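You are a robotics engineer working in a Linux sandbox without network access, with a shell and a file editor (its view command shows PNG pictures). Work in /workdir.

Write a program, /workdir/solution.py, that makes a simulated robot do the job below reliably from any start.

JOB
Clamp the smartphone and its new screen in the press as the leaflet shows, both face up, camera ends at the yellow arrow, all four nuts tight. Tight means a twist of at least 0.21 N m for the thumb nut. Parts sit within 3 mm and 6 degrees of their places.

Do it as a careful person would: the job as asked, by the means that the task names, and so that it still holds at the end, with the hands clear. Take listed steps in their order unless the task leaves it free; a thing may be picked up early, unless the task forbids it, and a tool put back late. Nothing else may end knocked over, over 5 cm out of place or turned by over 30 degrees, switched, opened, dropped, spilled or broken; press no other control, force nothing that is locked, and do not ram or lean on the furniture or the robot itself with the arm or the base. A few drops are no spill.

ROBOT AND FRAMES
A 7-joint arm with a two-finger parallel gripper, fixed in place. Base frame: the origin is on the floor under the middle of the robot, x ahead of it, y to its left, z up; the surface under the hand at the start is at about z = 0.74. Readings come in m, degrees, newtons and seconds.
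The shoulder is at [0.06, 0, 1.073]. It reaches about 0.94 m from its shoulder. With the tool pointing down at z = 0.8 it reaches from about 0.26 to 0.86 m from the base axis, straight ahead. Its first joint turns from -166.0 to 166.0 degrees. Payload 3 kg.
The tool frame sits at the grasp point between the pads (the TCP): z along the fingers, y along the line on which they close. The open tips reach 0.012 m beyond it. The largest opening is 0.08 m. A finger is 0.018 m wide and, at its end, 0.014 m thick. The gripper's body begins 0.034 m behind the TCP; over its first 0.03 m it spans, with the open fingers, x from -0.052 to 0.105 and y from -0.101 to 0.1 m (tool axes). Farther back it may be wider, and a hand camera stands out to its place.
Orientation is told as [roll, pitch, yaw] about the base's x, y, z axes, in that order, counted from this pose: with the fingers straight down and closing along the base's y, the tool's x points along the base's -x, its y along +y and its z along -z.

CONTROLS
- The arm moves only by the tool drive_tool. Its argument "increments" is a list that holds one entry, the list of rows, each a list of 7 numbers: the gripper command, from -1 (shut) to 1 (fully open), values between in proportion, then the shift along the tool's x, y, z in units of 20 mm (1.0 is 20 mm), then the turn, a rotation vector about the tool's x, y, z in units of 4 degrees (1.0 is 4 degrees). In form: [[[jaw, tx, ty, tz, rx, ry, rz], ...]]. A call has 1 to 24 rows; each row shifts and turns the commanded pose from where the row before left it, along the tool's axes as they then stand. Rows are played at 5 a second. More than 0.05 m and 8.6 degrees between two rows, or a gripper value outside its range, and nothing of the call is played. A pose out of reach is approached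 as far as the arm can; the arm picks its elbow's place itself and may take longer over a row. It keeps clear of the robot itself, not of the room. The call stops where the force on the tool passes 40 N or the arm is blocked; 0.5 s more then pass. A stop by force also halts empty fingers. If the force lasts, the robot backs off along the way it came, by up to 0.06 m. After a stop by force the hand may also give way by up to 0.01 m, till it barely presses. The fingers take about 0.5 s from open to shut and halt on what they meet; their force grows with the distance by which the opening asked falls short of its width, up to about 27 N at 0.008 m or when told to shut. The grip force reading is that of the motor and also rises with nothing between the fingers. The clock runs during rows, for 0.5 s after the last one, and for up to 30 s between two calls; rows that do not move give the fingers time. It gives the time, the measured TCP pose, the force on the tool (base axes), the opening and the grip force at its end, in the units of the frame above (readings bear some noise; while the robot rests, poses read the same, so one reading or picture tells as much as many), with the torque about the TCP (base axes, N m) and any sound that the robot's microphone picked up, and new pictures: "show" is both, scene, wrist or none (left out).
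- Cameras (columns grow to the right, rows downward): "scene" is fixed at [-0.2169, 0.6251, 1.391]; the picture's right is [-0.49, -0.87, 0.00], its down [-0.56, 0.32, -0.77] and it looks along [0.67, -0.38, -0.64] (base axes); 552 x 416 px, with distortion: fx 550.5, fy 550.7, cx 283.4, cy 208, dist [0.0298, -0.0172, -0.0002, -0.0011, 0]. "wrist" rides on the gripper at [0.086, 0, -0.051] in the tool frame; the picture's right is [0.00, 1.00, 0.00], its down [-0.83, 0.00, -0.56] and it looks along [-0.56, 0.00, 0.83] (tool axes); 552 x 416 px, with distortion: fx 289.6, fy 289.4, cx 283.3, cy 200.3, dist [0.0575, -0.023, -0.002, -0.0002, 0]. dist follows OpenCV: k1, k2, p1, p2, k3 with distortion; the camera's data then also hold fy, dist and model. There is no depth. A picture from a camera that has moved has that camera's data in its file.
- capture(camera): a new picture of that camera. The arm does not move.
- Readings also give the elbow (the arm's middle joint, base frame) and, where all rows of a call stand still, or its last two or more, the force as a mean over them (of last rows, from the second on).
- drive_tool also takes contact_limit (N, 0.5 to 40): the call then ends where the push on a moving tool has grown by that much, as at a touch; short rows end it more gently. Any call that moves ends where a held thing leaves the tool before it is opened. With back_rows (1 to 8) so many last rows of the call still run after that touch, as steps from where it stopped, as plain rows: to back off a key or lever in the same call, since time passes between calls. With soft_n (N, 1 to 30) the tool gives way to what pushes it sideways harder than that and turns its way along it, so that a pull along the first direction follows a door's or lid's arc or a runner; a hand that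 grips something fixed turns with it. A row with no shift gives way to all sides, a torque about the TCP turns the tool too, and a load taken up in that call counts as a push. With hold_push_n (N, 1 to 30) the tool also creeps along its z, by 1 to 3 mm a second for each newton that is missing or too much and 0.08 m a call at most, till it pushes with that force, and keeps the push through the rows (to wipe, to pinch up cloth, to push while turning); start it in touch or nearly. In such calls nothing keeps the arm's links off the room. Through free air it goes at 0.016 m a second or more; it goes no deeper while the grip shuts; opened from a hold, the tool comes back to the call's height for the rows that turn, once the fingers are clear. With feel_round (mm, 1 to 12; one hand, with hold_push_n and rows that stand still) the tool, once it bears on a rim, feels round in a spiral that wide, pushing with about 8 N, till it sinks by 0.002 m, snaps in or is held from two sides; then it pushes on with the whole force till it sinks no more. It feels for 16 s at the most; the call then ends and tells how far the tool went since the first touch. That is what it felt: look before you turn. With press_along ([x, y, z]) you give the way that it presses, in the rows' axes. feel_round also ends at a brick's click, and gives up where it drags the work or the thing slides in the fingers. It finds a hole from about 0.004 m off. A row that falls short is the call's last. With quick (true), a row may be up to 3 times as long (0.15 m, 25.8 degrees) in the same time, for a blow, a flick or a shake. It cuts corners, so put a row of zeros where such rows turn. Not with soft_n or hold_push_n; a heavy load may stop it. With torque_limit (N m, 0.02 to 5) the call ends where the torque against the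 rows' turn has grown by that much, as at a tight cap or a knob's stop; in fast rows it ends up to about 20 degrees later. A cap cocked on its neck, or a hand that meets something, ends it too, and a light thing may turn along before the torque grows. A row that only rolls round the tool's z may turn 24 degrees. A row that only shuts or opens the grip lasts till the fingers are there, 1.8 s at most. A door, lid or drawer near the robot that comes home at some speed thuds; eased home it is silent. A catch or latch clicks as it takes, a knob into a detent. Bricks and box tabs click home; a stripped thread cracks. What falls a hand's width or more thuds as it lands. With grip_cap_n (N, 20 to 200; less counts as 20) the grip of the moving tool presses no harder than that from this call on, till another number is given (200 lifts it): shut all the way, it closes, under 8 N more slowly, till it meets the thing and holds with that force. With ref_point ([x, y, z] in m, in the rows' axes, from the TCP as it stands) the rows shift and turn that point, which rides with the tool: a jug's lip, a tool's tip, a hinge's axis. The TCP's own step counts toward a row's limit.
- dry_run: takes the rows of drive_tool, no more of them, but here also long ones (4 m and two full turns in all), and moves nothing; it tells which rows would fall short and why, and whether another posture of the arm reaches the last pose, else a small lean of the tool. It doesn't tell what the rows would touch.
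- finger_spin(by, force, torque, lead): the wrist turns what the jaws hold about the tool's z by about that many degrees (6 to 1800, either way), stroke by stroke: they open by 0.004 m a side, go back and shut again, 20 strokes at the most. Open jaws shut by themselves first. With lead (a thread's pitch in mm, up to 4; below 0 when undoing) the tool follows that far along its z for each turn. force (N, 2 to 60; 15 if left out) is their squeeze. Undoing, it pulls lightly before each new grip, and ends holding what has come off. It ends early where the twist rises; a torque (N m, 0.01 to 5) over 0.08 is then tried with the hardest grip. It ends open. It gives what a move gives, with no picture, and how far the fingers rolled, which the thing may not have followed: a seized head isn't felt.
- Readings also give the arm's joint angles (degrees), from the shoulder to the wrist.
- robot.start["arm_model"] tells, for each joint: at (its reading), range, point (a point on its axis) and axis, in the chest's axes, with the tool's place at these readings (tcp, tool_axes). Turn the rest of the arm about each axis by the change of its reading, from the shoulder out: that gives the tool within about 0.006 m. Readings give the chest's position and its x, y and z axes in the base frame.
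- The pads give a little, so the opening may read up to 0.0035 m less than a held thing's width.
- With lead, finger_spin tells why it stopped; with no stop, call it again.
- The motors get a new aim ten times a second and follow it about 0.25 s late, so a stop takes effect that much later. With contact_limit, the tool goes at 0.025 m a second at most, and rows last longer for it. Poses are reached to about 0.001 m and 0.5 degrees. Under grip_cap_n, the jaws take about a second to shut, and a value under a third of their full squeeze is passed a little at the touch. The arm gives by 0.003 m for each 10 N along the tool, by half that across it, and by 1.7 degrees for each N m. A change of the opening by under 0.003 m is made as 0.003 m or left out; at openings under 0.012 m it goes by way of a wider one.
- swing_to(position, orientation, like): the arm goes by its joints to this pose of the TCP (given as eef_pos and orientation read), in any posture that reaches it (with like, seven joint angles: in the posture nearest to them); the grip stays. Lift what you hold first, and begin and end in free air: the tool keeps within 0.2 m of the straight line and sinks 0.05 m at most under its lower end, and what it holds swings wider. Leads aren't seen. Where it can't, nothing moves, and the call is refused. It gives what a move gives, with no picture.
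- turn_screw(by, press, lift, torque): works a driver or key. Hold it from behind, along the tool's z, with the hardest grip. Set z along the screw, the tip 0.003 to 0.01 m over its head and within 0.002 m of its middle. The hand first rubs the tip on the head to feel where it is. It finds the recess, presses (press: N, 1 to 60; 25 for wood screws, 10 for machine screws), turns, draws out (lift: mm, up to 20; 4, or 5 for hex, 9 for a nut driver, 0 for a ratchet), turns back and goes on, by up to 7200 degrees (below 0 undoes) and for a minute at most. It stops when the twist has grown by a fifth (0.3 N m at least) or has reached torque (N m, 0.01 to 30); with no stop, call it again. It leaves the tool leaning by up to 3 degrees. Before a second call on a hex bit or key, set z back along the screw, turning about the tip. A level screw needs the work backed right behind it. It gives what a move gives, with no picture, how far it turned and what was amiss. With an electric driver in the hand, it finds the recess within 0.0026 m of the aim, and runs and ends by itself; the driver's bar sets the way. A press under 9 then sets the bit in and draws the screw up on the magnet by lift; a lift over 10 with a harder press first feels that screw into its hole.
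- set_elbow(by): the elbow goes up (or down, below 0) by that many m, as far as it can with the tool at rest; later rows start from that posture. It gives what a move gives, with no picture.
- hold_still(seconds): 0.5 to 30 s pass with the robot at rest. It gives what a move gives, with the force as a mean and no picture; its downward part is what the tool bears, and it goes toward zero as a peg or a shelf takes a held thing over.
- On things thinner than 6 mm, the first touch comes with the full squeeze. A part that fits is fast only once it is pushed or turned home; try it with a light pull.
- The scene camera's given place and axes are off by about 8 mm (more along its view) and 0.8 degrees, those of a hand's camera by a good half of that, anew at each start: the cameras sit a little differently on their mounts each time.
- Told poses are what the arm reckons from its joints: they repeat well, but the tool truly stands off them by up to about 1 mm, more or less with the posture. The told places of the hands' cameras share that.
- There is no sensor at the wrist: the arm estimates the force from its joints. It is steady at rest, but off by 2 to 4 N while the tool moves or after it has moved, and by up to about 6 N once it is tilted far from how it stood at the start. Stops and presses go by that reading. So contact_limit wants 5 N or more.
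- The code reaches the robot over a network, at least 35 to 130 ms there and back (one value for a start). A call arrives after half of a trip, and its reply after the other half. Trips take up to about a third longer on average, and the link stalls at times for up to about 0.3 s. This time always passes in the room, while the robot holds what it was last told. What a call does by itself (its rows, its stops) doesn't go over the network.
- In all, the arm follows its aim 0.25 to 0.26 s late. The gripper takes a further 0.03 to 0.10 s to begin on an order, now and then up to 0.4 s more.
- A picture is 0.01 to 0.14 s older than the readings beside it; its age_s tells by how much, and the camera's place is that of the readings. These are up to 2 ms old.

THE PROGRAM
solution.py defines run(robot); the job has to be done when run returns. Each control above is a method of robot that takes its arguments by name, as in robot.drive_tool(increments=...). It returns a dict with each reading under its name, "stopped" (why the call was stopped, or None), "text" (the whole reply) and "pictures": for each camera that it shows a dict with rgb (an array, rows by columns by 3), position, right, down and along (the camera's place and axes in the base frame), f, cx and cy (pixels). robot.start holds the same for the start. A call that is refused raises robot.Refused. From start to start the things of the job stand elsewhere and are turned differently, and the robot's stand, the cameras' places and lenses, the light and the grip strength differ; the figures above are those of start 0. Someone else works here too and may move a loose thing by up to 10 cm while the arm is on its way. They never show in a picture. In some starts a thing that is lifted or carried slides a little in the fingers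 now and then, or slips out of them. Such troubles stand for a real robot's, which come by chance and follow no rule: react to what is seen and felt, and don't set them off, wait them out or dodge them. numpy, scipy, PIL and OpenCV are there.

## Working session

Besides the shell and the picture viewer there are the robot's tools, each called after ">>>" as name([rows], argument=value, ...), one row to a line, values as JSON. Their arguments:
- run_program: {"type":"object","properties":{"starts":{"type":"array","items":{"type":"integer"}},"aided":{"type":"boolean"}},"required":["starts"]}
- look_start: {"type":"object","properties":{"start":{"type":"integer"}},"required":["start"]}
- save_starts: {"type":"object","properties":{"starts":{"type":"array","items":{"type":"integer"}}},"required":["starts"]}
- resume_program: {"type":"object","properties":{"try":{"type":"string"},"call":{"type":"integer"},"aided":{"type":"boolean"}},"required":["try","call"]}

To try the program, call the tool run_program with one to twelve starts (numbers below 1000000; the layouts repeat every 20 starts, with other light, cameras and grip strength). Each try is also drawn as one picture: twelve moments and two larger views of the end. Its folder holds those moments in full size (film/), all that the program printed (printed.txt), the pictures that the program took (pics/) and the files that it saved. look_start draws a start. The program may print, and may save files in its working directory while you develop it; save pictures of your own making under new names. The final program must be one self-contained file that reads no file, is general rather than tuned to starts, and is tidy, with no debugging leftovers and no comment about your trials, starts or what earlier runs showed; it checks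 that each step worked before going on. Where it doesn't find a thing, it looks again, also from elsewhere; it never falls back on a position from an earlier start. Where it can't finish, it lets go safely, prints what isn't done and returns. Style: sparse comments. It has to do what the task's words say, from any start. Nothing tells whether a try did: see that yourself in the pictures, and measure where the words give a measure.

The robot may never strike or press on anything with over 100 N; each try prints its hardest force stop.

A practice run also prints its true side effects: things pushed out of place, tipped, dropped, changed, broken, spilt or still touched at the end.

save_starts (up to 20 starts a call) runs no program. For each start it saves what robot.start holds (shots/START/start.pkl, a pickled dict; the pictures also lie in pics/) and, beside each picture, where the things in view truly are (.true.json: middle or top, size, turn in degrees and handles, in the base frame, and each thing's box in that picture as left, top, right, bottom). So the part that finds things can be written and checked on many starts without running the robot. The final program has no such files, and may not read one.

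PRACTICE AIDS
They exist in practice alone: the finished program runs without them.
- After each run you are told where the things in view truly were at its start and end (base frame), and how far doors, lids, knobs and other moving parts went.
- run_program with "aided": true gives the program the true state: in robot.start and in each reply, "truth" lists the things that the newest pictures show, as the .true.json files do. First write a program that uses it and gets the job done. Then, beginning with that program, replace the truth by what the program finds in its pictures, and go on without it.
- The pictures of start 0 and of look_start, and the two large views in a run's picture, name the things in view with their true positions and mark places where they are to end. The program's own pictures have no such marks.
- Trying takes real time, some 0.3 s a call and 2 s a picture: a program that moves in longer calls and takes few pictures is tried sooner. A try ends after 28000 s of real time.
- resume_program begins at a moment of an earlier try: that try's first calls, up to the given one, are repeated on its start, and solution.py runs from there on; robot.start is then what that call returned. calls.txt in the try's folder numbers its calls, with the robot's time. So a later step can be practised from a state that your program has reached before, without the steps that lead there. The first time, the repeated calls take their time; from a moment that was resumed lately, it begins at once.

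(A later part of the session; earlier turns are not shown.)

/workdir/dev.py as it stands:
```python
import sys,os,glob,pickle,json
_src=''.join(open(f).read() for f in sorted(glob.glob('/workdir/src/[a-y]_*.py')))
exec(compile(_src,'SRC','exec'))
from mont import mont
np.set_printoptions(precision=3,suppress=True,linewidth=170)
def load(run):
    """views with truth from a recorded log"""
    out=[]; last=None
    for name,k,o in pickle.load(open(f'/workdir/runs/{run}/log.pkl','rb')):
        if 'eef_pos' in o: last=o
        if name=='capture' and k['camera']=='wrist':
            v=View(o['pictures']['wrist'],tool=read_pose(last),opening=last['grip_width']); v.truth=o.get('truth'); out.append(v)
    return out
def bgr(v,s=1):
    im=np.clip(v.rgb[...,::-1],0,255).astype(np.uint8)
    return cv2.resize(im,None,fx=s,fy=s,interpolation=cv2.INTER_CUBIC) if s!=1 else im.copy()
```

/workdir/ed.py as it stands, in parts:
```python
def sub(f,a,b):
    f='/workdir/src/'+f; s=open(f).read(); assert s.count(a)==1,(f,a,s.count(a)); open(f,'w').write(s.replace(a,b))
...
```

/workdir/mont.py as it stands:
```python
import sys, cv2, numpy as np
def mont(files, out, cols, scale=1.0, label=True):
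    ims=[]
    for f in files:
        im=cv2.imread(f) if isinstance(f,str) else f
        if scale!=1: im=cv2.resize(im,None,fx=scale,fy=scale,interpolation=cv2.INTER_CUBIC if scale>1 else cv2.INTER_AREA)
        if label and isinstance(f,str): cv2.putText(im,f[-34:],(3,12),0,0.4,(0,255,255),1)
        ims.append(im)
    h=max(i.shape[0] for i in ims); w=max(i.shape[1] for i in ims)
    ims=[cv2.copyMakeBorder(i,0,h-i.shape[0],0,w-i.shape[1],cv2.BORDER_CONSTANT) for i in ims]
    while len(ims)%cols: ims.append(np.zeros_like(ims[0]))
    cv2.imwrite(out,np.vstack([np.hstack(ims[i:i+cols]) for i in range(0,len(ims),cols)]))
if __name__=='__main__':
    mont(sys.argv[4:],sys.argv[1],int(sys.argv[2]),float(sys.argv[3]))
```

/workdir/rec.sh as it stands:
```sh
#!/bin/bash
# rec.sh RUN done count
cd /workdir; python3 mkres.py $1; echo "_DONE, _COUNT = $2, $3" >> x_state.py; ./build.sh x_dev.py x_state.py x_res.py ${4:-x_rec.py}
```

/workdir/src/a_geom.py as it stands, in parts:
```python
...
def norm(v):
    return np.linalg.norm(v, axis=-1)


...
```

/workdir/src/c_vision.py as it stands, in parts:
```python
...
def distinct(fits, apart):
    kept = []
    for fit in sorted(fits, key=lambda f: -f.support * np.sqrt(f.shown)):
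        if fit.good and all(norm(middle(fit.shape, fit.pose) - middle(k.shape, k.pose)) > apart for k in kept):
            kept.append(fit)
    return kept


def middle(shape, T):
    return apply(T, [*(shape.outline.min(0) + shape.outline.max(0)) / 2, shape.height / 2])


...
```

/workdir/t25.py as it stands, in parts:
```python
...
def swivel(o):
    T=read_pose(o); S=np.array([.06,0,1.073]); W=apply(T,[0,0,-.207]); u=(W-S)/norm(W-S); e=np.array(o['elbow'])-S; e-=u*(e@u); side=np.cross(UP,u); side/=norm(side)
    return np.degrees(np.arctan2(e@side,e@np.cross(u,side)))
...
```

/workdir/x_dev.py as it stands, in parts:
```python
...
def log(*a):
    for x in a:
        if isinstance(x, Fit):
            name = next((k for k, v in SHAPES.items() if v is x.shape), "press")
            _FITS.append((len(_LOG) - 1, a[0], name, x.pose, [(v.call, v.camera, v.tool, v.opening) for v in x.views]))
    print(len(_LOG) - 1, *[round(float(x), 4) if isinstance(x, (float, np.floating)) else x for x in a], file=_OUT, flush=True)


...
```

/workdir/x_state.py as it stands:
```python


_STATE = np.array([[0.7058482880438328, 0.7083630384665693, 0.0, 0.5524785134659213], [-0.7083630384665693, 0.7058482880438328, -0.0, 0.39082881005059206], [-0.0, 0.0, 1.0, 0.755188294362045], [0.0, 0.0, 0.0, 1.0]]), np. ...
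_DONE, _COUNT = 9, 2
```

```bash
cd /workdir && cat src/c_vision.py src/d_terrain.py
```

```text
# ---------------------------------------------------------------- seeing

class View:
    """One picture with its camera; mount is the correction of the told camera pose, in camera axes."""

    def __init__(self, picture, mount=np.eye(4), tool=None, opening=0.08, tint=1.0):
        u, _, vt = np.linalg.svd(np.array([picture["right"], picture["down"], picture["along"]], float).T)
        self.told = pose(picture["position"], rot=u @ vt)
        self.focal = np.array([picture["f"], picture.get("fy", picture["f"])])
        self.centre = np.array([picture["cx"], picture["cy"]])
        self.dist = np.array(picture.get("dist", np.zeros(5)), float)
        self.rgb = cv2.GaussianBlur(np.float32(picture["rgb"] / tint), (0, 0), 0.5)
        self.size = np.array(self.rgb.shape[1::-1])
        self.tool, self.opening = tool, opening
        self.blockers = [] if tool is None else [(tool, box) for box in finger_boxes(opening)]
        self.remount(mount)

    def remount(self, mount):
        self.camera = self.told @ mount
        self.eye = self.camera[:3, 3]

    def project(self, points):
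        q = (points - self.eye) @ self.camera[:3, :3]
        depth = np.maximum(q[..., 2], 1e-3)
        x, y = np.clip(q[..., 0] / depth, -1.5, 1.5), np.clip(q[..., 1] / depth, -1.2, 1.2)
        k1, k2, p1, p2, k3 = self.dist
        r = x * x + y * y
        g = 1 + r * (k1 + r * (k2 + r * k3))
        return np.stack([x * g + 2 * p1 * x * y + p2 * (r + 2 * x * x),
                         y * g + p1 * (r + 2 * y * y) + 2 * p2 * x * y], -1) * self.focal + self.centre

    def on_level(self, pixel, z):
        K = np.array([[self.focal[0], 0, self.centre[0]], [0, self.focal[1], self.centre[1]], [0, 0, 1]])
        xy = cv2.undistortPoints(np.array(pixel, float).reshape(1, 1, 2), K, self.dist).ravel()
        ray = self.camera[:3, :3] @ np.r_[xy, 1]
        return self.eye + ray * (z - self.eye[2]) / ray[2]

    def sample(self, pixels, image=None):
        image = self.rgb if image is None else image
        grid = pixels.reshape(-1, pixels.shape[-2], 2).astype(np.float32)
        values = cv2.remap(image, grid, None, cv2.INTER_LINEAR, borderMode=cv2.BORDER_REPLICATE)
        return values.reshape(pixels.shape[:-1] + image.shape[2:])

    def colours(self, points):
        return self.sample(self.project(points))

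    def shows(self, points, blockers=(), margin=3):
        """Which points lie in the picture with nothing in front of them."""
        pixels = self.project(points)
        seen = ((pixels > margin) & (pixels < self.size - 1 - margin)).all(-1)
        for T, box in [*self.blockers, *blockers]:
            start = (self.eye - T[:3, 3]) @ T[:3, :3]
            ray = (points - self.eye) @ T[:3, :3] + 1e-12
            a, b = (box[0] - start) / ray, (box[1] - start) / ray
            enter, leave = np.minimum(a, b).max(-1), np.maximum(a, b).min(-1)
            seen &= ~((enter < leave) & (enter < 0.995) & (leave > 0))
        return seen


def finger_boxes(opening):
    half = opening / 2 / MM
    boxes = []
    for y0, y1, z0, z1, x in ((-1, 15, -10, 13.5, 10.5), (4, 22, -22, -6, 12), (8, 30, -45, -18, 13)):
        for side in (1, -1):
            ys = sorted([side * (half + y0), side * (half + y1)])
            boxes.append(np.array([[-x, ys[0], z0], [x, ys[1], z1]]) * MM)
    return boxes


def solids(shape, T, grow=0.0):
    return [(T, box + [[-grow], [grow]]) for box in shape.boxes]


class EdgeMatch:
    """The visible edge points of a shape in one view, and the picture's edges across each of them."""

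    def __init__(self, view, shape, T, reach, blockers=()):
        e = shape.edges
        points = apply(T, e[:, :3])
        towards = view.eye - points
        facing = (e[:, 9:12] @ T[:3, :3].T * towards).sum(1) / norm(towards)
        self.index = np.flatnonzero((facing > 0.12) & view.shows(points, [*solids(shape, T, -0.3 * MM), *blockers]))
        self.view, e, points = view, e[self.index], points[self.index]
        self.local, self.pixels = e[:, :3], view.project(points)
        along = view.project(points + e[:, 3:6] @ T[:3, :3].T * MM) - self.pixels
        along /= norm(along)[:, None]
        out = view.project(points + e[:, 6:9] @ T[:3, :3].T * MM) - self.pixels
        self.normal = along[:, ::-1] * [1, -1]
        self.normal *= np.sign((self.normal * out).sum(1))[:, None]
        self.found, self.strength = np.zeros((len(e), 1)), np.zeros((len(e), 1))
        if not len(e):
            return
        s = np.arange(-reach - 1, reach + 1.01, 0.5)
        line = self.pixels[:, None] + self.normal[:, None] * s[:, None]
        profile = sum(view.sample(line + t * along[:, None]) for t in (-1, 0, 1)) / 3
        drop = (profile[:, :-2] - profile[:, 2:]) / (profile[:, 1:-1].mean(-1, keepdims=True) + 50)
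        g = np.where(e[:, 12:13] == 0, norm(drop) / np.sqrt(3), np.maximum(drop.mean(-1) * e[:, 12:13], 0))
        before, here, after = g[:, :-2], g[:, 1:-1], g[:, 2:]
        peak = (here > before) & (here >= after)
        # A sharpened picture rings beside each strong edge.
        peak &= here > 0.3 * cv2.dilate(g, np.ones((1, 11)))[:, 1:-1]
        self.found = s[2:-2] + 0.25 * (before - after) / np.minimum(before - 2 * here + after, -1e-6) * peak
        self.strength = peak * np.clip((here - 0.012) / 0.05, 0, 1)

    def moved(self, points):
        return ((self.view.project(points) - self.pixels) * self.normal).sum(-1)

    def nearest(self, points, width):
        """For each point, how far off the likeliest edge lies (pixels), and its weight."""
        gaps = self.found - self.moved(points)[:, None]
        weights = self.strength * np.exp(-0.5 * (gaps / width) ** 2)
        rows, best = np.arange(len(gaps)), weights.argmax(1)
        return gaps[rows, best], weights[rows, best]

    def slopes(self, T):
        base = self.moved(apply(T, self.local))
        return np.stack([self.moved(apply(nudged(T, d * 1e-5), self.local)) - base for d in np.eye(6)], 1) / 1e-5


class Fit:
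    """The pose that lays a shape's edges on those of some views, starting from guess (known to within spread)."""

    def __init__(self, shape, guess, views, spread, blockers=(), reach=6):
        self.shape, self.views = shape, views
        T, prior = guess, np.diag(spread ** -2.0)
        for width in (w for w in (8, 6, 4, 2.8, 2, 1.4, 1, 0.7) if w <= 0.7 * reach):
            matches = [EdgeMatch(v, shape, T, max(3, 1.6 * width), blockers) for v in views]
            slopes = np.vstack([m.slopes(T) for m in matches])
            noise = max(0.8, width)
            for _ in range(3):
                gaps, weights = np.hstack([m.nearest(apply(T, m.local), width) for m in matches])
                self.information = slopes.T * weights @ slopes / noise ** 2
                pull = slopes.T @ (weights * gaps) / noise ** 2 - prior @ offset(T, guess)
                T = nudged(T, np.linalg.solve(self.information + prior, pull))
        self.pose, self.count = T, len(weights)
        self.spread = np.sqrt(np.diag(np.linalg.inv(self.information + prior)))
        supports, self.shown = [], 0.0
        for m in matches:
            top = shape.edges[m.index, 13] > 0
            self.shown = max(self.shown, top.sum() / shape.edges[:, 13].sum())
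            if top.sum() > 8:
                weights, sides = m.nearest(apply(T, m.local), 1.0)[1][top], shape.edges[m.index[top], 14].astype(int)
                # Short sides count nearly as much as long ones, so a shape that has slid along itself scores low.
                supports.append(np.average(weights, weights=np.bincount(sides)[sides] ** -0.7))
        self.support = min(supports, default=0.0)
        self.paint = max(paint_match(shape, T, v, blockers) for v in views)
        self.relative = inv(views[0].camera) @ T

    @property
    def good(self):
        return self.support > 0.55 and self.paint > 0.6

    def __repr__(self):
        return f"<{np.round(self.pose[:3, 3] * 1e3, 1)} yaw {yaw_of(self.pose):.1f} tilt {tilt_of(self.pose):.1f} sup {self.support:.2f} shown {self.shown:.2f} paint {self.paint:.2f}>"  # DEV


def paint_match(shape, T, view, blockers=()):
    shares = []
    for paint, patch in shape.patches.items():
        points = apply(T, patch)
        points = points[view.shows(points, blockers)]
        if len(points) >= 4:
            shares.append(painted(paint, view.colours(points)).mean())
    return min(shares, default=0.0)


def plan_view(view, frame, half, cell, blockers=()):
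    """The picture laid onto the xy plane of frame, and which of its cells are in sight."""
    xs, ys = (np.arange(-round(h / cell), round(h / cell) + 1) * cell for h in half)
    points = apply(frame, np.stack([*np.meshgrid(xs, ys), np.zeros((len(ys), len(xs)))], -1))
    pixel = norm(frame[:3, 3] - view.eye) / view.focal[0]
    image = cv2.GaussianBlur(view.rgb, (0, 0), 0.45 * cell / pixel) if cell > 1.3 * pixel else view.rgb
    coarse = view.shows(points[::3, ::3], blockers, 1).astype(np.uint8)
    seen = np.repeat(np.repeat(coarse, 3, 0), 3, 1)[:len(ys), :len(xs)] > 0
    return view.sample(view.project(points), image), seen


def search(shape, view, level, half, blockers=(), most=4, cell=None):
    """Likely poses of a shape whose top lies in the xy plane of level, within half of its origin."""
    cell = cell or max(1.0 * MM, shape.radius / 40)
    r = int(shape.radius / cell) + 2
    image, seen = plan_view(view, level, np.add(half, r * cell), cell, blockers)
    image = cv2.GaussianBlur(image, (0, 0), 0.7)
    gx, gy = (cv2.Sobel(image, -1, *d) / (8 * (image.mean(-1, keepdims=True) + 50)) for d in ((1, 0), (0, 1)))
    field = np.dstack([(gx * gx - gy * gy).mean(-1), (2 * gx * gy).mean(-1)])
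    field *= (seen / ((gx * gx + gy * gy).mean(-1) + 0.025 ** 2))[..., None]
    edges = shape.edges[(shape.edges[:, 13] > 0) & (np.abs(shape.edges[:, 2] - shape.face) < 2 * MM)]
    turns = np.arange(0, max(shape.period, 1), 5 if shape.radius < 0.05 else 4)
    scores = []
    for turn in turns:
        at = np.round(apply(pose(yaw=turn), edges[:, :3])[:, :2] / cell).astype(int) + r
        angle = 2 * (np.arctan2(edges[:, 7], edges[:, 6]) + np.radians(turn))
        template = np.zeros((2 * r + 1, 2 * r + 1, 2), np.float32)
        np.add.at(template, (at[:, 1], at[:, 0]), np.c_[np.cos(angle), np.sin(angle)] / len(edges))
        scores.append(cv2.matchTemplate(field.astype(np.float32), template, cv2.TM_CCORR))
    best, which = np.max(scores, 0), np.argmax(scores, 0)
    rows, cols = np.nonzero((best > 0.3) & (best == cv2.dilate(best, np.ones((7, 7)))))
    found = []
    for k in np.argsort(-best[rows, cols])[:60]:
        xy = (np.array([cols[k], rows[k]]) - (np.array(best.shape[::-1]) - 1) / 2) * cell
        for flip in (0, 180) if shape.period == 360 else (0,):
            T = level @ pose([*xy, -shape.face], turns[which[rows[k], cols[k]]] + flip)
            if paint_match(shape, T, view, blockers) > 0.5:
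                found.append(T)
        if len(found) >= most:
            break
    return found


def best_fit(shape, guess, view, blockers, spread, reach):
    """A fit that starts from a part lying as guessed, and from leaning ones if that is poor."""
    fit = Fit(shape, guess, [view], spread, blockers, reach)
    if not 0.3 < fit.support < 0.85 or fit.paint < 0.5:
        return fit
    top = apply(guess, [0, 0, shape.face])
    leans = [spin(heading(a) * np.radians(7 if shape.period else 22)) for a in range(0, 360, 60)]
    others = [Fit(shape, pose(top + R @ (guess[:3, 3] - top), rot=R @ guess[:3, :3]), [view],
                  np.maximum(spread, sigmas(5, 5, 10, 5)), blockers, reach) for R in leans]
    other = max(others, key=lambda f: f.support)
    return other if other.support > fit.support + 0.08 else fit


def distinct(fits, apart):
    kept = []
    for fit in sorted(fits, key=lambda f: -f.support * np.sqrt(f.shown)):
        if fit.good and all(norm(middle(fit.shape, fit.pose) - middle(k.shape, k.pose)) > apart for k in kept):
            kept.append(fit)
    return kept


def middle(shape, T):
    return apply(T, [*(shape.outline.min(0) + shape.outline.max(0)) / 2, shape.height / 2])


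def calibrate(fits, press):
    """The camera's true seat on the hand and the press's pose, from sightings of the press."""
    sightings = []
    for fit in fits:
        view = fit.views[0]
        cover = np.linalg.inv(fit.information + np.eye(6)) + np.diag(sigmas(0.3, 0.3, 0.05, 0.05) ** 2)
        sightings.append((view.told, fit.relative, np.linalg.inv(np.linalg.cholesky(cover))))

    def unpack(x):
        return nudged(np.eye(4), x[:6]), pose(x[6:9], np.degrees(x[9]))

    def errors(x):
        mount, T = unpack(x)
        return np.concatenate([white @ offset(told @ mount @ relative, T) for told, relative, white in sightings]
                              + [x[:6] / sigmas(3, 5, 0.5, 0.5)])

    start = np.r_[np.zeros(6), press[:3, 3], np.radians(yaw_of(press))]
    return unpack(least_squares(errors, start, x_scale=1e-3, loss="soft_l1", f_scale=2).x)


# ---------------------------------------------------------------- what stands where

def lattice(xs, ys, zs):
    return np.stack(np.meshgrid(xs, ys, zs, indexing="ij"), -1).reshape(-1, 3).astype(float)


def hand_points():
    """Points on the hand's body, camera and wrist, in the tool frame."""
    across = np.linspace(-101, 101, 22)
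    turn = np.linspace(0, 2 * np.pi, 24, endpoint=False)
    parts = [lattice([-19, -10, 0, 10, 19], across, [-34]), lattice([-22, 22], across, [-46]),
             lattice([-25, 25], across, [-60, -75]), lattice([-32, 32], across, [-92]),
             lattice([-10, 0, 10], [-101, 101], [-46, -60, -75, -92]),
             lattice([-52, -42, -32], np.linspace(-20, 20, 5), [-44]),
             lattice([-52], np.linspace(-20, 20, 5), [-56, -68, -80, -92]),
             lattice([88], [-25, 0, 25], [-120, -150]), lattice([65], [-40, 40], [-120, -150])]
    parts += [lattice([x], np.linspace(-17, 17, 5), [z])
              for x, z in ((98, -42), (86, -50), (74, -58), (104, -52), (109, -63), (62, -72), (50, -80), (38, -88))]
    parts += [np.c_[r * np.cos(turn), r * np.sin(turn), 0 * turn + z] for r, z in ((46, -108), (48, -150), (52, -205))]
    return np.vstack(parts) * MM


def finger_points(opening):
    xs = np.linspace(-9, 9, 7)
    one = np.vstack([lattice(xs, np.linspace(0, 14, 6), [12]), lattice(xs, [14.5], [4, -4]), lattice([-9, 9], [0, 7], [4, -6]),
                     lattice(xs, [17], [-12]), lattice(xs, [21], [-22]), lattice(xs, [25], [-32])]) * MM
    one[:, 1] += opening / 2
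    return np.vstack([one, one * [1, -1, 1]])


HAND = hand_points()
TIPS, WRIST = 12 * MM, 207 * MM


def disc(radius):
    return cv2.getStructuringElement(cv2.MORPH_ELLIPSE, (2 * radius + 1,) * 2)


class Terrain:
    """Heights over the bench on a 1 mm grid, in the press's axes."""

    HALF = np.array([660, 400])
    TALL = 1.0
    BOARD_LEAN = np.tan(np.radians(30))
    WALL_GAP = 16 * MM

    def __init__(self, press, views, parts):
        self.frame = shifted(press, -UP * PLATE)
        self.level = self.frame[2, 3]
        blockers = solids(PRESS, press, 2 * MM) + [b for p in parts for b in solids(p.shape, p.pose, 3 * MM)]
        votes = dict.fromkeys(("wood", "blue", "gold", "seen"), 0)
        for view in views:
            image, seen = plan_view(view, self.frame, self.HALF * MM, 2 * MM, blockers)
            seen = cv2.erode(seen.astype(np.uint8), disc(1)) > 0
            for paint in votes:
                votes[paint] = votes[paint] + (seen if paint == "seen" else seen & painted(paint, image)) * 1

        def fine(mask, speck=1):
            mask = cv2.morphologyEx(mask.astype(np.uint8), cv2.MORPH_OPEN, disc(speck))
            return np.repeat(np.repeat(mask, 2, 0), 2, 1)[:-1, :-1] > 0

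        bench = votes["wood"] + votes["blue"] > 0.3 * votes["seen"]
        foreign = fine(~bench & (votes["seen"] > 0), 3)
        mat = fine(votes["blue"] > 0.5 * votes["seen"])
        X, Y = np.meshgrid(*(np.arange(-h, h + 1) * MM for h in self.HALF))

        # The bench ends at a wall on one side and at boards that lean away behind the press.
        rows = foreign[np.abs(Y[:, 0] + 0.08) < 0.16] & (X[0] > 0.2)
        edge = np.median(np.where(rows.any(1), X[0, rows.argmax(1)], X.max()))
        before = np.cumsum(foreign & (Y > 0.105), 0) == 0
        foot = np.where(before & (fine(bench) | (Y < 0.105)), Y, 0).max(0).astype(np.float32)
        foot[X[0] > edge - 0.01] = Y.max()
        foot = cv2.erode(median_filter(foot, 31)[None], np.ones((1, 9)))[0]
        front = self.front_edge(views)
        self.top = (X < edge) & (Y < foot) & (Y > front)

        clutter = foreign & self.top & (Y > front + 0.015) & (X < edge - 0.015)
        rims = cv2.dilate((fine(votes["gold"] > 0.5 * votes["seen"], 6) & self.top).astype(np.uint8), disc(6)) > 0
        depth = cv2.distanceTransform((clutter & ~rims).astype(np.uint8), cv2.DIST_L2, 3)
        mats = np.zeros(X.shape, np.uint8)
        for outline in cv2.findContours(cv2.morphologyEx((mat & self.top).astype(np.uint8), cv2.MORPH_CLOSE, disc(8)),
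                                        cv2.RETR_EXTERNAL, cv2.CHAIN_APPROX_SIMPLE)[0]:
            if cv2.contourArea(outline) > 3000:
                cv2.fillConvexPoly(mats, cv2.convexHull(outline), 1)
        self.fixed = np.select([X > edge + self.WALL_GAP, Y > foot, depth > 20, rims, clutter, mats > 0],
                               [self.TALL, np.minimum((Y - foot) / self.BOARD_LEAN, 0.3), 0.25, 0.035, 0.015, 4 * MM]
                               ).astype(np.float32)
        self.stamp(self.fixed, PRESS, press)
        self.update(parts)

    def front_edge(self, views):
        """Where the bench ends towards the robot: the strongest long edge on that side."""
        total = 0
        for view in views:
            image, seen = plan_view(view, self.frame, (0.3, 0.36), 2 * MM)
            step = norm(np.diff(image, axis=0)) * seen[1:] * seen[:-1]
            total = total + np.percentile(step, 35, axis=1)
        return (np.argmax(total[:70]) + 0.5) * 2 * MM - 0.36

    def cells(self, points):
        at = np.round(apply(inv(self.frame), points)[..., :2] / MM).astype(int) + self.HALF
        return np.clip(at[..., 1], 0, 2 * self.HALF[1]), np.clip(at[..., 0], 0, 2 * self.HALF[0])

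    def stamp(self, heights, shape, T):
        prisms = [(rect(*b[:, 0], *b[:, 1]), b[:, 2]) for b in shape.boxes]
        if len(shape.outline) > 8:
            prisms = [(shape.outline, (0, shape.height))]
        for outline, zs in prisms:
            corners = apply(T, np.vstack([np.c_[outline, np.full(len(outline), z)] for z in zs]))
            mask = np.zeros(heights.shape, np.uint8)
            cv2.fillConvexPoly(mask, cv2.convexHull(np.stack(self.cells(corners)[::-1], -1).astype(np.int32)), 1)
            np.maximum(heights, corners[:, 2].max() - self.level, out=heights, where=mask > 0)

    def update(self, parts, bumps=()):
        """Adds the parts as they lie, and the points at which the fingers have met something."""
        self.heights = self.fixed.copy()
        for part in parts:
            self.stamp(self.heights, part.shape, part.pose)
        for points in bumps:
            np.maximum.at(self.heights, self.cells(points), points[:, 2] - self.level)
        self.grown = {0: self.heights}

    def under(self, points, margin=0):
        """The height of the highest thing within margin mm of each point, in the base frame."""
        if margin not in self.grown:
            self.grown[margin] = cv2.dilate(self.heights, disc(margin))
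        return self.grown[margin][self.cells(points)] + self.level

    def bare_spots(self, count=8):
        """Points of the bench's top with the most room round them, those near the press first."""
        room = cv2.distanceTransform((self.top & (self.heights == 0)).astype(np.uint8), cv2.DIST_L2, 3)
        room = np.minimum(room, 60) - np.abs(np.arange(room.shape[1]) - self.HALF[0]) / 25
        for _ in range(count):
            at = cv2.minMaxLoc(room)[3]
            cv2.circle(room, at, 40, -np.inf, -1)
            yield apply(self.frame, [*(at - self.HALF) * MM, 0])

    def clearance(self, poses, points, margin):
        """How far the given points of each pose stay over everything."""
        world = points @ np.swapaxes(poses[..., :3, :3], -1, -2) + poses[..., None, :3, 3]
        return (world[..., 2] - self.under(world, margin)).min(-1)
```

```bash
cd /workdir && cat x_dev.py x_quick.py x_drop.py x_extra.py x_rec.py x_res.py mkres.py; cat t23.py t25.py t24.py; ls runs | tail -12
```

```text
import pickle as _pk, time as _time, traceback as _tb
np.set_printoptions(precision=2, suppress=True, linewidth=170)
_LOG, _FITS, _OUT = [], [], open("dev.txt", "w")


class Rec:
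    def __init__(s, robot):
        s.r, s.start, s.Refused = robot, robot.start, robot.Refused
        _LOG.append(("start", {}, s.strip(robot.start)))

    def strip(s, o):
        return {k: ({c: {a: b for a, b in p.items() if a != "rgb"} for c, p in v.items()} if k == "pictures" else v) for k, v in o.items()}

    def __getattr__(s, name):
        f = getattr(s.r, name)

        def call(**k):
            t = _time.time(); o = f(**k)
            _LOG.append((name, k, dict(s.strip(o), real=_time.time() - t)))
            return o
        return call


_look = Arm.look
def _look2(s):
    v = _look(s); v.call = len(_LOG) - 1; return v
Arm.look = _look2


def log(*a):
    for x in a:
        if isinstance(x, Fit):
            name = next((k for k, v in SHAPES.items() if v is x.shape), "press")
            _FITS.append((len(_LOG) - 1, a[0], name, x.pose, [(v.call, v.camera, v.tool, v.opening) for v in x.views]))
    print(len(_LOG) - 1, *[round(float(x), 4) if isinstance(x, (float, np.floating)) else x for x in a], file=_OUT, flush=True)


def run(robot):
    t = _time.time()
    try:
        dev_main(Rec(robot))
    except Exception:
        log(_tb.format_exc()); print(_tb.format_exc()[-600:])
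    _pk.dump((_LOG, _FITS), open("log.pkl", "wb"))
    print("troubles:", [l.split(" ", 2)[::2] for l in (x.strip()[:60] for x in open("dev.txt")) if " TROUBLE " in l][:8])
    print("calls", len(_LOG), "real", round(_time.time() - t), "robot", [o["time"] for n, k, o in _LOG if "time" in o][-1])


def dev_main(robot):
    Job(robot).run()


def dev_main(robot):
    Job.tighten = lambda s: 0
    Job.spin_nut = lambda s, *a: True
    Job(robot).run()


def dev_main(robot):
    Job.tighten = lambda s: 0
    Job.spin_nut = lambda s, *a: True
    J = Job(robot)
    rng = np.random.default_rng(int(robot.start["pictures"]["wrist"]["f"] * 1e4))
    play, carry, install = J.arm.play, J.carry, J.install
    state = dict(due=False, on=False)

    def play2(poses, **o):
        if not state["on"] or len(poses) < 6:
            return play(poses, **o)
        state["on"] = state["due"] = False
        k = int(rng.integers(max(3, len(poses) // 4), len(poses) + 1))
        if not play(poses[:k], **o):
            return False
        where = inv(J.press) @ J.arm.pose @ J.held
        J.arm.open_to(J.arm.opening + 0.008); J.arm.open_to(max(J.width - 0.012, 0)) if J.load.kind not in SHEETS and where[2, 3] > 0.03 else None
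        J.arm.opening = 0.0; J.arm.stopped = "test drop"
        log("DROP", J.load.kind, where[:3, 3] * 1e3)
        return False

    def carry2(part, T):
        state["on"] = state["due"]
        try: carry(part, T)
        finally: state["on"] = False

    def install2(seat):
        state["due"] = any(seat.kind.startswith(k) for k in _KINDS) and rng.random() < _SHARE
        try:
            return install(seat)
        except Trouble as t:
            log("GAVE UP", seat.kind, t); print("GAVE UP", seat.kind, len(_LOG), t)
            if seat.kind not in ("washer", "nut"): raise
            seat.done = True
            return 0

    J.arm.play, J.carry, J.install = play2, carry2, install2
    J.run()

_KINDS, _SHARE = ("",), 0.75


def dev_main(robot):
    J = resumed(robot, _DONE)
    seat = J.seats[_DONE]; J.released = globals().get("_REL", np.eye(4))
    any(J.survey(seat.kind, e) for e in range(3))
    try:
        for seat in J.seats[_DONE:_DONE + _COUNT]: log("installed", J.install(seat))
    except Trouble as t: print("gave up", t)


def resumed(robot, done=0):
    """a Job that goes on from a moment of an earlier try"""
    J = Job(robot)
    J.arm.jaw = J.arm.opening / 0.04 - 1
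    J.arm.open_to(max(J.arm.opening, 0.03)); J.arm.go(raised(J.arm.aim, 0.15)); J.arm.open_to(0.08)
    for s in J.seats[:done]: s.done = True
    J.press, J.arm.mount, J.arm.tint = _STATE
    return J


def truth(J, kind, T):
    ts = [t for c in ("wrist", "scene") for t in J.robot.capture(camera=c)["truth"] if kind in t["name"]]
    t = min(ts, key=lambda t: norm(t["centre"] - T[:3, 3]))
    return (apply(inv(J.press), t["centre"]) * 1e3).round(), round(t["yaw"] - yaw_of(J.press)), t["tilt"]
from off import *
R=Run(sys.argv[1])
open('x_state.py','w').write(f"\n\n_STATE = np.array({R.press.tolist()}), np.array({R.mount.tolist()}), np.array({R.tint.tolist()})\n")
import pickle,sys
for r in sys.argv[1:]:
    L,F=pickle.load(open(f'/workdir/runs/{r}/log.pkl','rb'))
    print(r,[(i,o['stopped'][11:62]) for i,(n,k,o) in enumerate(L) if o.get('stopped') and ('passed' in o['stopped'] or 'blocked' in o['stopped'])][:14])
from dev import *
def swivel(o):
    T=read_pose(o); S=np.array([.06,0,1.073]); W=apply(T,[0,0,-.207]); u=(W-S)/norm(W-S); e=np.array(o['elbow'])-S; e-=u*(e@u); side=np.cross(UP,u); side/=norm(side)
    return np.degrees(np.arctan2(e@side,e@np.cross(u,side)))
if __name__=='__main__':
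  for run in sorted(os.listdir('runs')):
    if int(run[:3]) in (16,20,21,24,25,31):
        L,F=pickle.load(open(f'runs/{run}/log.pkl','rb')); s=np.array([swivel(o) for n,k,o in L if 'elbow' in o])
        print(run,s[::max(1,len(s)//14)].round().astype(int),int(s.min()),int(s.max()),sum('leant' in o.get('text','') for n,k,o in L))
from dev import *
run,a,b=sys.argv[1],int(sys.argv[2]),int(sys.argv[3]); kind=sys.argv[4] if len(sys.argv)>4 else 'washer'
L,F=pickle.load(open(f'runs/{run}/log.pkl','rb')); P=[f[3] for f in F if f[2]=='press'][4]
for i in range(a,b+1):
    n,k,o=L[i]
    if 'eef_pos' not in o: continue
    T=read_pose(o); tip=apply(T,[0,0,TIPS])
    ts=[t for t in o.get('truth',[]) if kind in t['name']]; t=min(ts,key=lambda t:norm(t['centre']-tip)) if ts else None
    rows=k.get('increments',[[]])[0]
    print(i,len(rows),{a:b for a,b in k.items() if a!='increments'},'jaw %.1f'%((rows[0][0]+1)*40) if rows else '','tip',(apply(inv(P),tip)*1e3).round(1),'tilt %.0f'%tilt_of(T),'open %.1f'%(o['grip_width']*1e3),np.round(o['wrist_force']),(o['stopped'] or '')[15:70],t and ((apply(inv(P),t['centre'])*1e3).round(),t['tilt']))
025_start64
025_start67
026_start59
027_start59
028_start69
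029_start54
030_start69
031_start70
031_start72
031_start77
031_start84
032_start72
```

```bash
cd /workdir && cat runs/032_start72/dev.txt | cut -c1-260 | head -70; python3 - <<'E'
import pickle
from t25 import *
L,F=pickle.load(open('runs/032_start72/log.pkl','rb'))
for i,(n,k,o) in enumerate(L):
    if n=='set_elbow':
        print(L[i-1][2].get('eef_pos'),L[i-1][2].get('orientation'),L[i-1][2].get('joint angles'), L[i-1][2].get('time'))
        print(i,o['text']); print(swivel(o))
print([round(swivel(o)) for n,k,o in L if 'elbow' in o])
E
```

```text
5 elbow [0.281, 0.147, 1.263] [27.5, 40.4, 20.2, 83.5, -15.8, 58.3, 5.7] h, approached as far as the arm can: row 1 chest position: [0.0, 0.0001, 1.073] chest axes: [[1.0, 0.0001, 0.0], [-0.0001, 1.0, 0.0], [0.0, 0.0, 1.0]]
17 found washer <[280.4 414.5 750. ] yaw -45.1 tilt 0.2 sup 0.99 shown 1.00 paint 1.00>
17 found washer <[311.5 386.2 750.2] yaw -45.1 tilt 0.5 sup 0.99 shown 1.00 paint 1.00>
17 found washer <[587.4 489.4 738.3] yaw -45.1 tilt 1.1 sup 0.97 shown 0.79 paint 1.00>
17 found washer <[490.7 382.  792.8] yaw -45.1 tilt 0.8 sup 0.98 shown 0.71 paint 1.00>
17 found washer <[579.4 474.8 766.5] yaw -45.2 tilt 13.2 sup 0.87 shown 0.75 paint 1.00>
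17 found washer <[574.8 466.8 782.3] yaw -45.4 tilt 17.2 sup 0.80 shown 0.69 paint 1.00>
17 found washer <[570.8 459.3 796.9] yaw -45.4 tilt 21.1 sup 0.72 shown 0.67 paint 1.00>
17 found nut <[580.7 238.9 740.1] yaw -45.1 tilt 0.3 sup 0.99 shown 1.00 paint 1.00>
17 found nut <[673.3  47.8 741.7] yaw -45.1 tilt 1.0 sup 0.98 shown 1.00 paint 1.00>
17 found nut <[648.5 105.4 742. ] yaw -45.1 tilt 1.3 sup 0.97 shown 1.00 paint 1.00>
17 found nut <[542.5  78.5 741.9] yaw -45.7 tilt 26.8 sup 0.94 shown 1.00 paint 1.00>
19 seated <[490.5 382.6 790.2] yaw -45.1 tilt 0.2 sup 1.00 shown 0.54 paint 1.00> [ 0.28  0.13  0.03 -2.26  1.34 -0.  ]
19 installed 0.0
21 look <[280.3 414.2 750.6] yaw -45.1 tilt 0.2 sup 1.00 shown 1.00 paint 1.00>
23 look <[280.2 414.2 750.7] yaw -45.1 tilt 0.3 sup 0.99 shown 1.00 paint 1.00>
23 == washer [ 0. 30.  5.  0.  0.  0.  9. 38. 50. 35.]
27 down None [-0.01  0.07 -0.32  0.25  3.89 -3.46]
28 shut 0.0164 22.3 [-0.01 -0.03 -0.32  0.23  3.9   5.27]
29 held <[280.1 415.1 751.1] yaw -45.1 tilt 1.3 sup 0.98 shown 0.73 paint 1.00> 0.0164 [ -0.73   0.52  -0.35 -23.37  -1.93  -0.08]
32 held <[614.5 398.5 825.6] yaw -75.0 tilt 0.2 sup 0.86 shown 0.73 paint 1.00> 0.0164 [ 0.49 -0.16  0.09 -4.54  3.21 -0.08]
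32 press <[552.4 390.8 755.2] yaw -45.0 tilt 0.1 sup 0.84 shown 0.30 paint 1.00> [-0.06  0.02  0.03 -0.59  0.98  2.51]
38 set 0.0048 [-0.31 -0.14  4.82  1.44  1.   -0.67] False
41 seated <[614.6 399.2 790.3] yaw -45.1 tilt 0.2 sup 0.74 shown 0.60 paint 1.00> [-0.12 -0.01  0.07 -3.97  0.29 -0.  ]
41 installed 0.0048
[0.5873, 0.4893, 0.926] [-0.5, -0.5, 45.7] [7.6, 50.7, 49.5, 81.9, -40.8, 65.6, 17.7] 780.1
5 time: 781.6
eef_pos: [0.5874, 0.4899, 0.9258]
orientation: [-0.5, -0.5, 45.7]
wrist_force: [1.9, -0.9, -0.6]
torque: [0.2, 0.06, -0.11]
grip_width: 0.08
grasp_force: 0.1
joint angles: [27.5, 40.4, 20.2, 83.5, -15.8, 58.3, 5.7]
elbow: [0.281, 0.147, 1.263]
out of reach, approached as far as the arm can: row 1
chest position: [0.0, 0.0001, 1.073]
chest axes: [[1.0, 0.0001, 0.0], [-0.0001, 1.0, 0.0], [0.0, 0.0, 1.0]]
-14.494472764762065
[-43, -43, -39, -39, -14, -10, -13, -16, -10, -9, -13, -12, -7, -11, -12, -12, -12, -12, -12, -10, -10, -11, -11, -11, -10, -10, -11, -11, -9]
```

```bash
cd /workdir && cat ed.py && python3 - <<'E'
from ed import *
sub('c_vision.py','''def distinct(fits, apart):
    kept = []
    for fit in sorted(fits, key=lambda f: -f.support * np.sqrt(f.shown)):
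        if fit.good and all(norm(middle(fit.shape, fit.pose) - middle(k.shape, k.pose)) > apart for k in kept):
            kept.append(fit)
    return kept
''','''def distinct(fits, apart):
    """The good fits, best first, without those whose line of sight passes through a better one."""
    kept = []
    for fit in sorted(fits, key=lambda f: -f.support * np.sqrt(f.shown)):
        eye = fit.views[0].eye
        ray = middle(fit.shape, fit.pose) - eye
        if fit.good and all(norm(np.cross(middle(k.shape, k.pose) - eye, ray)) > apart * norm(ray) for k in kept):
            kept.append(fit)
    return kept
''')
E
grep -n "DROP\|TROUBLE\|GAVE" runs/031_start70/dev.txt | cut -c1-150 | sed -n 1,60p; ./rec.sh 031_start72 10 3
```

```text
def sub(f,a,b):
    f='/workdir/src/'+f; s=open(f).read(); assert s.count(a)==1,(f,a,s.count(a)); open(f,'w').write(s.replace(a,b))
def cut(f,a,b,new):
    """replaces from a up to (not including) b"""
    f='/workdir/src/'+f; s=open(f).read(); assert s.count(a)==1,(a,s.count(a)); i=s.index(a); j=s.index(b,i) if b else len(s); open(f,'w').write(s[:i]+new+s[j:])
33:36 DROP fence [-72.21 -10.55  34.96]
34:36 TROUBLE the arm stopped on its way (test drop)
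70:84 DROP fence on its ears [ -70.9  -174.51   24.96]
71:84 TROUBLE the arm stopped on its way (test drop)
109:130 DROP red pad [-24.1   -1.14  68.92]
110:130 TROUBLE the arm stopped on its way (test drop)
154:202 DROP screen [-201.29  -49.11    9.88]
155:202 TROUBLE the arm stopped on its way (test drop)
187:245 DROP green pad [ 0.75  1.2  41.13]
188:245 TROUBLE the arm stopped on its way (test drop)
225:293 DROP block [20.18  1.11 64.77]
226:293 TROUBLE the arm stopped on its way (test drop)
260:339 DROP bar [ -54.73 -168.45   15.42]
261:339 TROUBLE the arm stopped on its way (test drop)
288:382 DROP bar [164.01  -5.59  17.14]
289:382 TROUBLE the arm stopped on its way (test drop)
325:445 DROP washer [-44.49  95.57  10.69]
326:445 TROUBLE the arm stopped on its way (test drop)
345:491 TROUBLE the washer wasn't gripped
368:534 TROUBLE the washer isn't seen in the fingers
401:605 TROUBLE the washer isn't seen in the fingers
422:654 TROUBLE the washer isn't seen in the fingers
423:656 DROP washer [-45.55  98.34   7.84]
444:702 TROUBLE the washer isn't seen in the fingers
463:752 TROUBLE the washer wasn't gripped
483:796 TROUBLE the washer isn't seen in the fingers
516:865 TROUBLE the washer isn't seen in the fingers
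517:867 DROP washer [-49.73  96.96   8.6 ]
535:912 TROUBLE the washer isn't seen in the fingers
554:960 TROUBLE the washer isn't seen in the fingers
574:1012 TROUBLE the washer isn't seen in the fingers
592:1061 TROUBLE the washer isn't seen in the fingers
608:1104 TROUBLE the washer lies where the hand can't get at it
627:1149 TROUBLE the washer isn't seen in the fingers
646:1201 TROUBLE the washer isn't seen in the fingers
663:1253 TROUBLE the washer wasn't gripped
683:1297 TROUBLE the washer isn't seen in the fingers
702:1344 TROUBLE the washer isn't seen in the fingers
721:1392 TROUBLE the washer isn't seen in the fingers
732:1431 GAVE UP washer the washer isn't seen in the fingers
739:1442 DROP nut [ 116.61 -139.5    19.2 ]
740:1442 TROUBLE the arm stopped on its way (test drop)
762:1483 DROP nut [ 270.79 -114.14   23.52]
763:1483 TROUBLE the arm stopped on its way (test drop)
786:1529 DROP nut [130.83   6.7   34.85]
787:1529 TROUBLE the arm stopped on its way (test drop)
```

>>> resume_program(try="031_start72", call=460, aided=true)

```text
start 72: the program ran to its end; ended at 941 s after 99 calls; force stops 0; side effects: none; picture: runs/033_start72/film.png
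truly, at the start (base frame, m): end fence middle [0.365, 0.345, 0.75], turned -62.0 degrees; end fence middle [0.511, 0.157, 0.75], turned -47.0 degrees; red silicone pad middle [0.44, 0.62, 0.753], turned -42.0 degrees; open smartphone middle [0.38, 0.555, 0.754], turned -42.0 degrees; new screen middle [0.32, 0.489, 0.752], turned -42.0 degrees; green foam pad middle [0.787, 0.246, 0.753], turned -46.0 degrees; pressure block middle [0.723, 0.184, 0.755], turned -46.0 degrees; clamp bar middle [0.404, 0.2, 0.745], turned 47.0 degrees; clamp bar middle [0.441, 0.266, 0.745], turned 46.0 degrees; washer middle [0.219, 0.471, 0.752], turned -42.0 degrees; washer middle [0.25, 0.443, 0.752], turned -42.0 degrees; washer middle [0.281, 0.414, 0.752], turned -42.0 degrees; washer middle [0.312, 0.386, 0.752], turned -42.0 degrees; thumb nut middle [0.581, 0.239, 0.747], turned 173.0 degrees; thumb nut middle [0.649, 0.106, 0.751], turned 23.0 degrees; thumb nut middle [0.541, 0.076, 0.75], turned -68.0 degrees
truly, at the end (base frame, m): end fence middle [0.505, 0.438, 0.766], turned 135.0 degrees; end fence middle [0.599, 0.343, 0.766], turned -45.0 degrees; open smartphone middle [0.552, 0.391, 0.763], turned -45.0 degrees; green foam pad middle [0.552, 0.391, 0.771], turned -45.0 degrees; pressure block middle [0.553, 0.391, 0.777], turned -45.0 degrees; clamp bar middle [0.525, 0.418, 0.786], turned -45.0 degrees; clamp bar middle [0.58, 0.364, 0.786], turned -45.0 degrees; washer middle [0.491, 0.382, 0.792], turned -72.0 degrees; washer middle [0.545, 0.328, 0.792], turned 135.0 degrees; washer middle [0.615, 0.399, 0.792], turned -72.0 degrees; washer middle [0.561, 0.452, 0.792], turned -46.0 degrees; thumb nut middle [0.581, 0.239, 0.747], turned 173.0 degrees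; thumb nut middle [0.541, 0.076, 0.75], turned -67.0 degrees; parts mat middle [0.696, 0.159, 0.745], turned -46.0 degrees; leaflet middle [0.785, 0.477, 0.873], turned -44.0 degrees; parts mat middle [0.355, 0.527, 0.745], turned -42.0 degrees
troubles: [['65', 'the arm stopped on its way (stopped in row 24: th']]
calls 100 real 166 robot 941.0
```

```bash
cd /workdir && grep -v "found nut" runs/033_start72/dev.txt | cut -c1-200; python3 t24.py 033_start72 58 90
```

```text
5 elbow [0.281, 0.147, 1.264] [27.5, 40.4, 20.1, 83.5, -15.7, 58.3, 5.7] of reach, approached as far as the arm can: row 1 chest position: [0.0, 0.0001, 1.073] chest axes: [[1.0, 0.0, 0.0], [0.0, 1.0,
17 found washer <[311.4 386.4 750.4] yaw -45.1 tilt 0.7 sup 0.99 shown 1.00 paint 1.00>
17 found washer <[280.4 414.6 750. ] yaw -45.1 tilt 0.1 sup 0.99 shown 1.00 paint 1.00>
17 found washer <[587.4 489.5 738.5] yaw -45.1 tilt 0.9 sup 0.97 shown 0.79 paint 1.00>
19 look <[280.3 414.2 750.7] yaw -45.1 tilt 0.1 sup 0.99 shown 1.00 paint 1.00>
21 look <[279.9 414.  751.2] yaw -45.1 tilt 0.4 sup 0.96 shown 1.00 paint 1.00>
21 == washer [ 0. 30.  5.  0.  0.  0.  9. 38. 50. 35.]
23 down None [ 0.36 -0.23  0.02 -5.51 -0.31 -3.45]
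24 shut 0.0168 22.8 [ 0.26 -0.23  0.02 -5.51 -0.31 -3.45]
25 held <[280.1 414.4 751.3] yaw -45.1 tilt 0.6 sup 0.99 shown 0.73 paint 1.00> 0.0168 [-0.36 -0.05 -0.13  8.56  6.09  0.03]
28 held <[614.7 398.5 825.5] yaw -75.2 tilt 0.5 sup 0.90 shown 0.75 paint 1.00> 0.0168 [0.41 0.09 0.18 2.58 9.67 0.06]
28 press <[552.  390.9 755.1] yaw -44.9 tilt 0.0 sup 0.79 shown 0.32 paint 1.00> [-0.45  0.04 -0.11  0.28  0.51  2.71]
32 set 0.004 [-0.01 -0.1   3.99  0.44  0.3   2.54] False
35 seated <[614.7 399.4 790.3] yaw -45.1 tilt 0.1 sup 0.85 shown 0.58 paint 1.00> [-0.02  0.2   0.14 -1.87  0.69  0.  ]
35 installed 0.004
37 look <[311.3 386.3 750.8] yaw -45.1 tilt 0.2 sup 0.99 shown 1.00 paint 1.00>
39 look <[311.6 386.9 749.6] yaw -45.1 tilt 0.9 sup 0.99 shown 1.00 paint 1.00>
39 == washer [  0.1  30.    5.    0.    0.    0.    9.  -38.   50.   35. ]
41 down None [ 0.52  0.02  0.25 -3.26 -2.15  1.78]
42 shut 0.0164 22.9 [ 0.42 -0.08  0.35 -3.26 -2.15  1.78]
43 held <[311.8 387.2 750.1] yaw -45.1 tilt 0.5 sup 0.99 shown 0.73 paint 1.00> 0.0164 [-0.35 -0.02 -0.44  3.5  -8.8   0.04]
45 held <[561.6 453.1 825.9] yaw -45.0 tilt 0.6 sup 0.84 shown 0.71 paint 1.00> 0.0164 [ 0.4  -0.19 -0.05  4.85  2.74  0.02]
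45 press <[552.3 390.6 755.2] yaw -45.0 tilt 0.0 sup 0.88 shown 0.35 paint 1.00> [-0.2  -0.18  0.03  0.11 -0.1   2.5 ]
48 set 0.0045 [ 0.13  0.44  4.52 -1.6  -0.63 -0.79] False
51 seated <[560.6 452.6 790.3] yaw -45.1 tilt 0.0 sup 0.89 shown 0.60 paint 1.00> [-0.49 -0.39  0.15  0.59 -0.07  0.  ]
51 installed 0.0045
53 look <[587.9 489.2 737.2] yaw -45.1 tilt 0.3 sup 0.98 shown 1.00 paint 1.00>
55 look <[587.6 489.  738.2] yaw -45.1 tilt 0.8 sup 0.63 shown 1.00 paint 1.00>
55 == washer [  8.1  30.    1.4   0.    0.    0.   12.6  38.  -50.   35. ]
61 down stopped in row 4: the force on the tool  [-0.08 -0.21  0.01 -1.23 -3.7   3.52]
63 shut 0.0164 16.5 [ 0.02 -0.31 -0.09  1.23 -1.23  3.53]
64 held <[587.6 489.  739.2] yaw -45.1 tilt 0.0 sup 0.00 shown 0.71 paint 0.00> 0.0164 [ 0. -0.  0. -0. -0. -0.]
64 slid <[585.7 487.2 739.7] yaw -45.1 tilt 8.3 sup 0.00 shown 0.71 paint 0.00> [   2.6     0.08   -0.55    0.26 -144.8    -0.01]
65 TROUBLE the arm stopped on its way (stopped in row 24: the held thing left the tool; the commanded pose is now the measured one)
79 found washer <[551.9 246.9 738.4] yaw -45.1 tilt 1.0 sup 1.00 shown 1.00 paint 1.00>
81 look <[552.1 247.6 737.8] yaw -45.1 tilt 0.3 sup 0.98 shown 1.00 paint 1.00>
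83 look <[551.8 247.6 738.9] yaw -45.1 tilt 0.7 sup 0.97 shown 1.00 paint 1.00>
83 == washer [  8.4  30.    1.4   0.    0.    0.   12.6  38.  -50.   35. ]
87 down stopped in row 1: the force on the tool  [-0.11  0.49  0.31  0.    0.   -1.73]
89 shut 0.0168 16.5 [ 0.29 -0.01  0.01  0.    0.   -1.73]
90 held <[552.1 247.1 739.2] yaw -45.1 tilt 0.5 sup 0.79 shown 0.73 paint 0.75> 0.0168 [ 0.54  0.13 -0.02  6.6  -6.84 -0.01]
92 held <[544.5 328.4 826.4] yaw -45.1 tilt 0.1 sup 0.99 shown 0.75 paint 1.00> 0.0168 [ 0.25 -0.04 -0.12 -3.83  0.44 -0.02]
92 press <[552.4 390.4 755.8] yaw -44.9 tilt 0.1 sup 0.82 shown 0.46 paint 1.00> [-0.08 -0.44  0.57 -0.53  1.48  3.91]
96 set 0.0002 [-0.08 -0.16  0.23 -0.39 -1.38 -3.88] False
99 seated <[544.4 328.4 790.1] yaw -45.1 tilt 0.2 sup 0.99 shown 0.62 paint 1.00> [ 0.53 -0.27 -0.11  3.03  1.28  0.  ]
99 installed 0.0002Traceback (most recent call last):
  File "/workdir/t24.py", line 3, in <module>
    L,F=pickle.load(open(f'runs/{run}/log.pkl','rb')); P=[f[3] for f in F if f[2]=='press'][4]
                                                         ~~~~~~~~~~~~~~~~~~~~~~~~~~~~~~~~~~^^^
IndexError: list index out of range
```

```bash
cd /workdir && sed -i 's/\[f\[3\] for f in F if f\[2\]==.press.\]\[4\]/[f[3] for f in F if f[2]=="press"][-1]/' t24.py && python3 t24.py 033_start72 56 66; ls runs/033_start72/pics | head -50 | tr '\n' ' '; cat crop.py
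```

```text
56 7 {} jaw 30.0 tip [-45.2  95.1  14.5] tilt 0 open 30.4 [ 1. -1.  1.]  (array([-44.,  94., -15.]), 0)
57 1 {} jaw 30.0 tip [-45.1  95.3   4.1] tilt 0 open 30.4 [-0. -0.  1.]  (array([-44.,  94., -15.]), 0)
58 1 {} jaw 30.0 tip [-44.   94.2   3.7] tilt 0 open 30.4 [ 2. -1. -0.]  (array([-44.,  94., -15.]), 0)
59 1 {} jaw 30.0 tip [-45.2  95.    4.1] tilt 0 open 30.4 [ 1. -1. -1.]  (array([-44.,  94., -15.]), 0)
60 1 {} jaw 30.0 tip [-44.5  94.7   3.6] tilt 0 open 30.4 [ 1.  0. -1.]  (array([-44.,  94., -15.]), 0)
61 4 {'contact_limit': 7} jaw 30.0 tip [-44.5  94.5 -15.9] tilt 0 open 30.4 [ 0. -0.  2.] 4: the force on the tool changed by as much as was aske (array([-44.,  94., -15.]), 0)
62 1 {} jaw 30.0 tip [-44.5  94.7 -15.9] tilt 0 open 30.4 [0. 0. 3.]  (array([-44.,  94., -15.]), 0)
63 4 {'soft_n': 12} jaw 13.5 tip [-44.4  94.5 -16. ] tilt 0 open 16.4 [ 1. -0.  4.]  (array([-44.,  95., -15.]), 0)
65 24 {} jaw 13.5 tip [ 46.4 -47.4  69.9] tilt 0 open 13.3 [ 0.  0. -1.] 24: the held thing left the tool; the commanded pose is (array([-38., -49.,  36.]), 0)
66 4 {} jaw 26.0 tip [ 46.7 -47.5  70.2] tilt 0 open 26.1 [ 1.  0. -1.]  (array([-38., -49.,  36.]), 0)
506_wrist.json 506_wrist.png 512_wrist.json 512_wrist.png 514_wrist.json 514_wrist.png 516_wrist.json 516_wrist.png 518_wrist.json 518_wrist.png 520_wrist.json 520_wrist.png 522_wrist.json 522_wrist.png 524_wrist.json 524_wrist.png 526_wrist.json 526_wrist.png 530_wrist.json 530_wrist.png 534_wrist.json 534_wrist.png 541_wrist.json 541_wrist.png 543_wrist.json 543_wrist.png 545_wrist.json 545_wrist.png 549_wrist.json 549_wrist.png 551_wrist.json 551_wrist.png 557_wrist.json 557_wrist.png 559_wrist.json 559_wrist.png 562_wrist.json 562_wrist.png 571_wrist.json 571_wrist.png 576_wrist.json 576_wrist.png 578_wrist.json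 578_wrist.png 580_wrist.json 580_wrist.png 582_wrist.json 582_wrist.png 584_wrist.json 584_wrist.png import cv2,numpy as np
from mont import mont
def crop(f,x,y,w,h,s): 
    im=cv2.imread(f)[y:y+h,x:x+w]; return cv2.resize(im,None,fx=s,fy=s,interpolation=cv2.INTER_CUBIC)
```

```bash
cd /workdir && python3 - <<'E'
import cv2,numpy as np
ims=[cv2.imread(f'runs/033_start72/pics/{n}_wrist.png') for n in (524,551)]
cv2.imwrite('v/a.png',np.hstack([cv2.resize(i[60:330,140:430],None,fx=2,fy=2,interpolation=cv2.INTER_CUBIC) for i in ims]))
E
```

```text
(no output)
```

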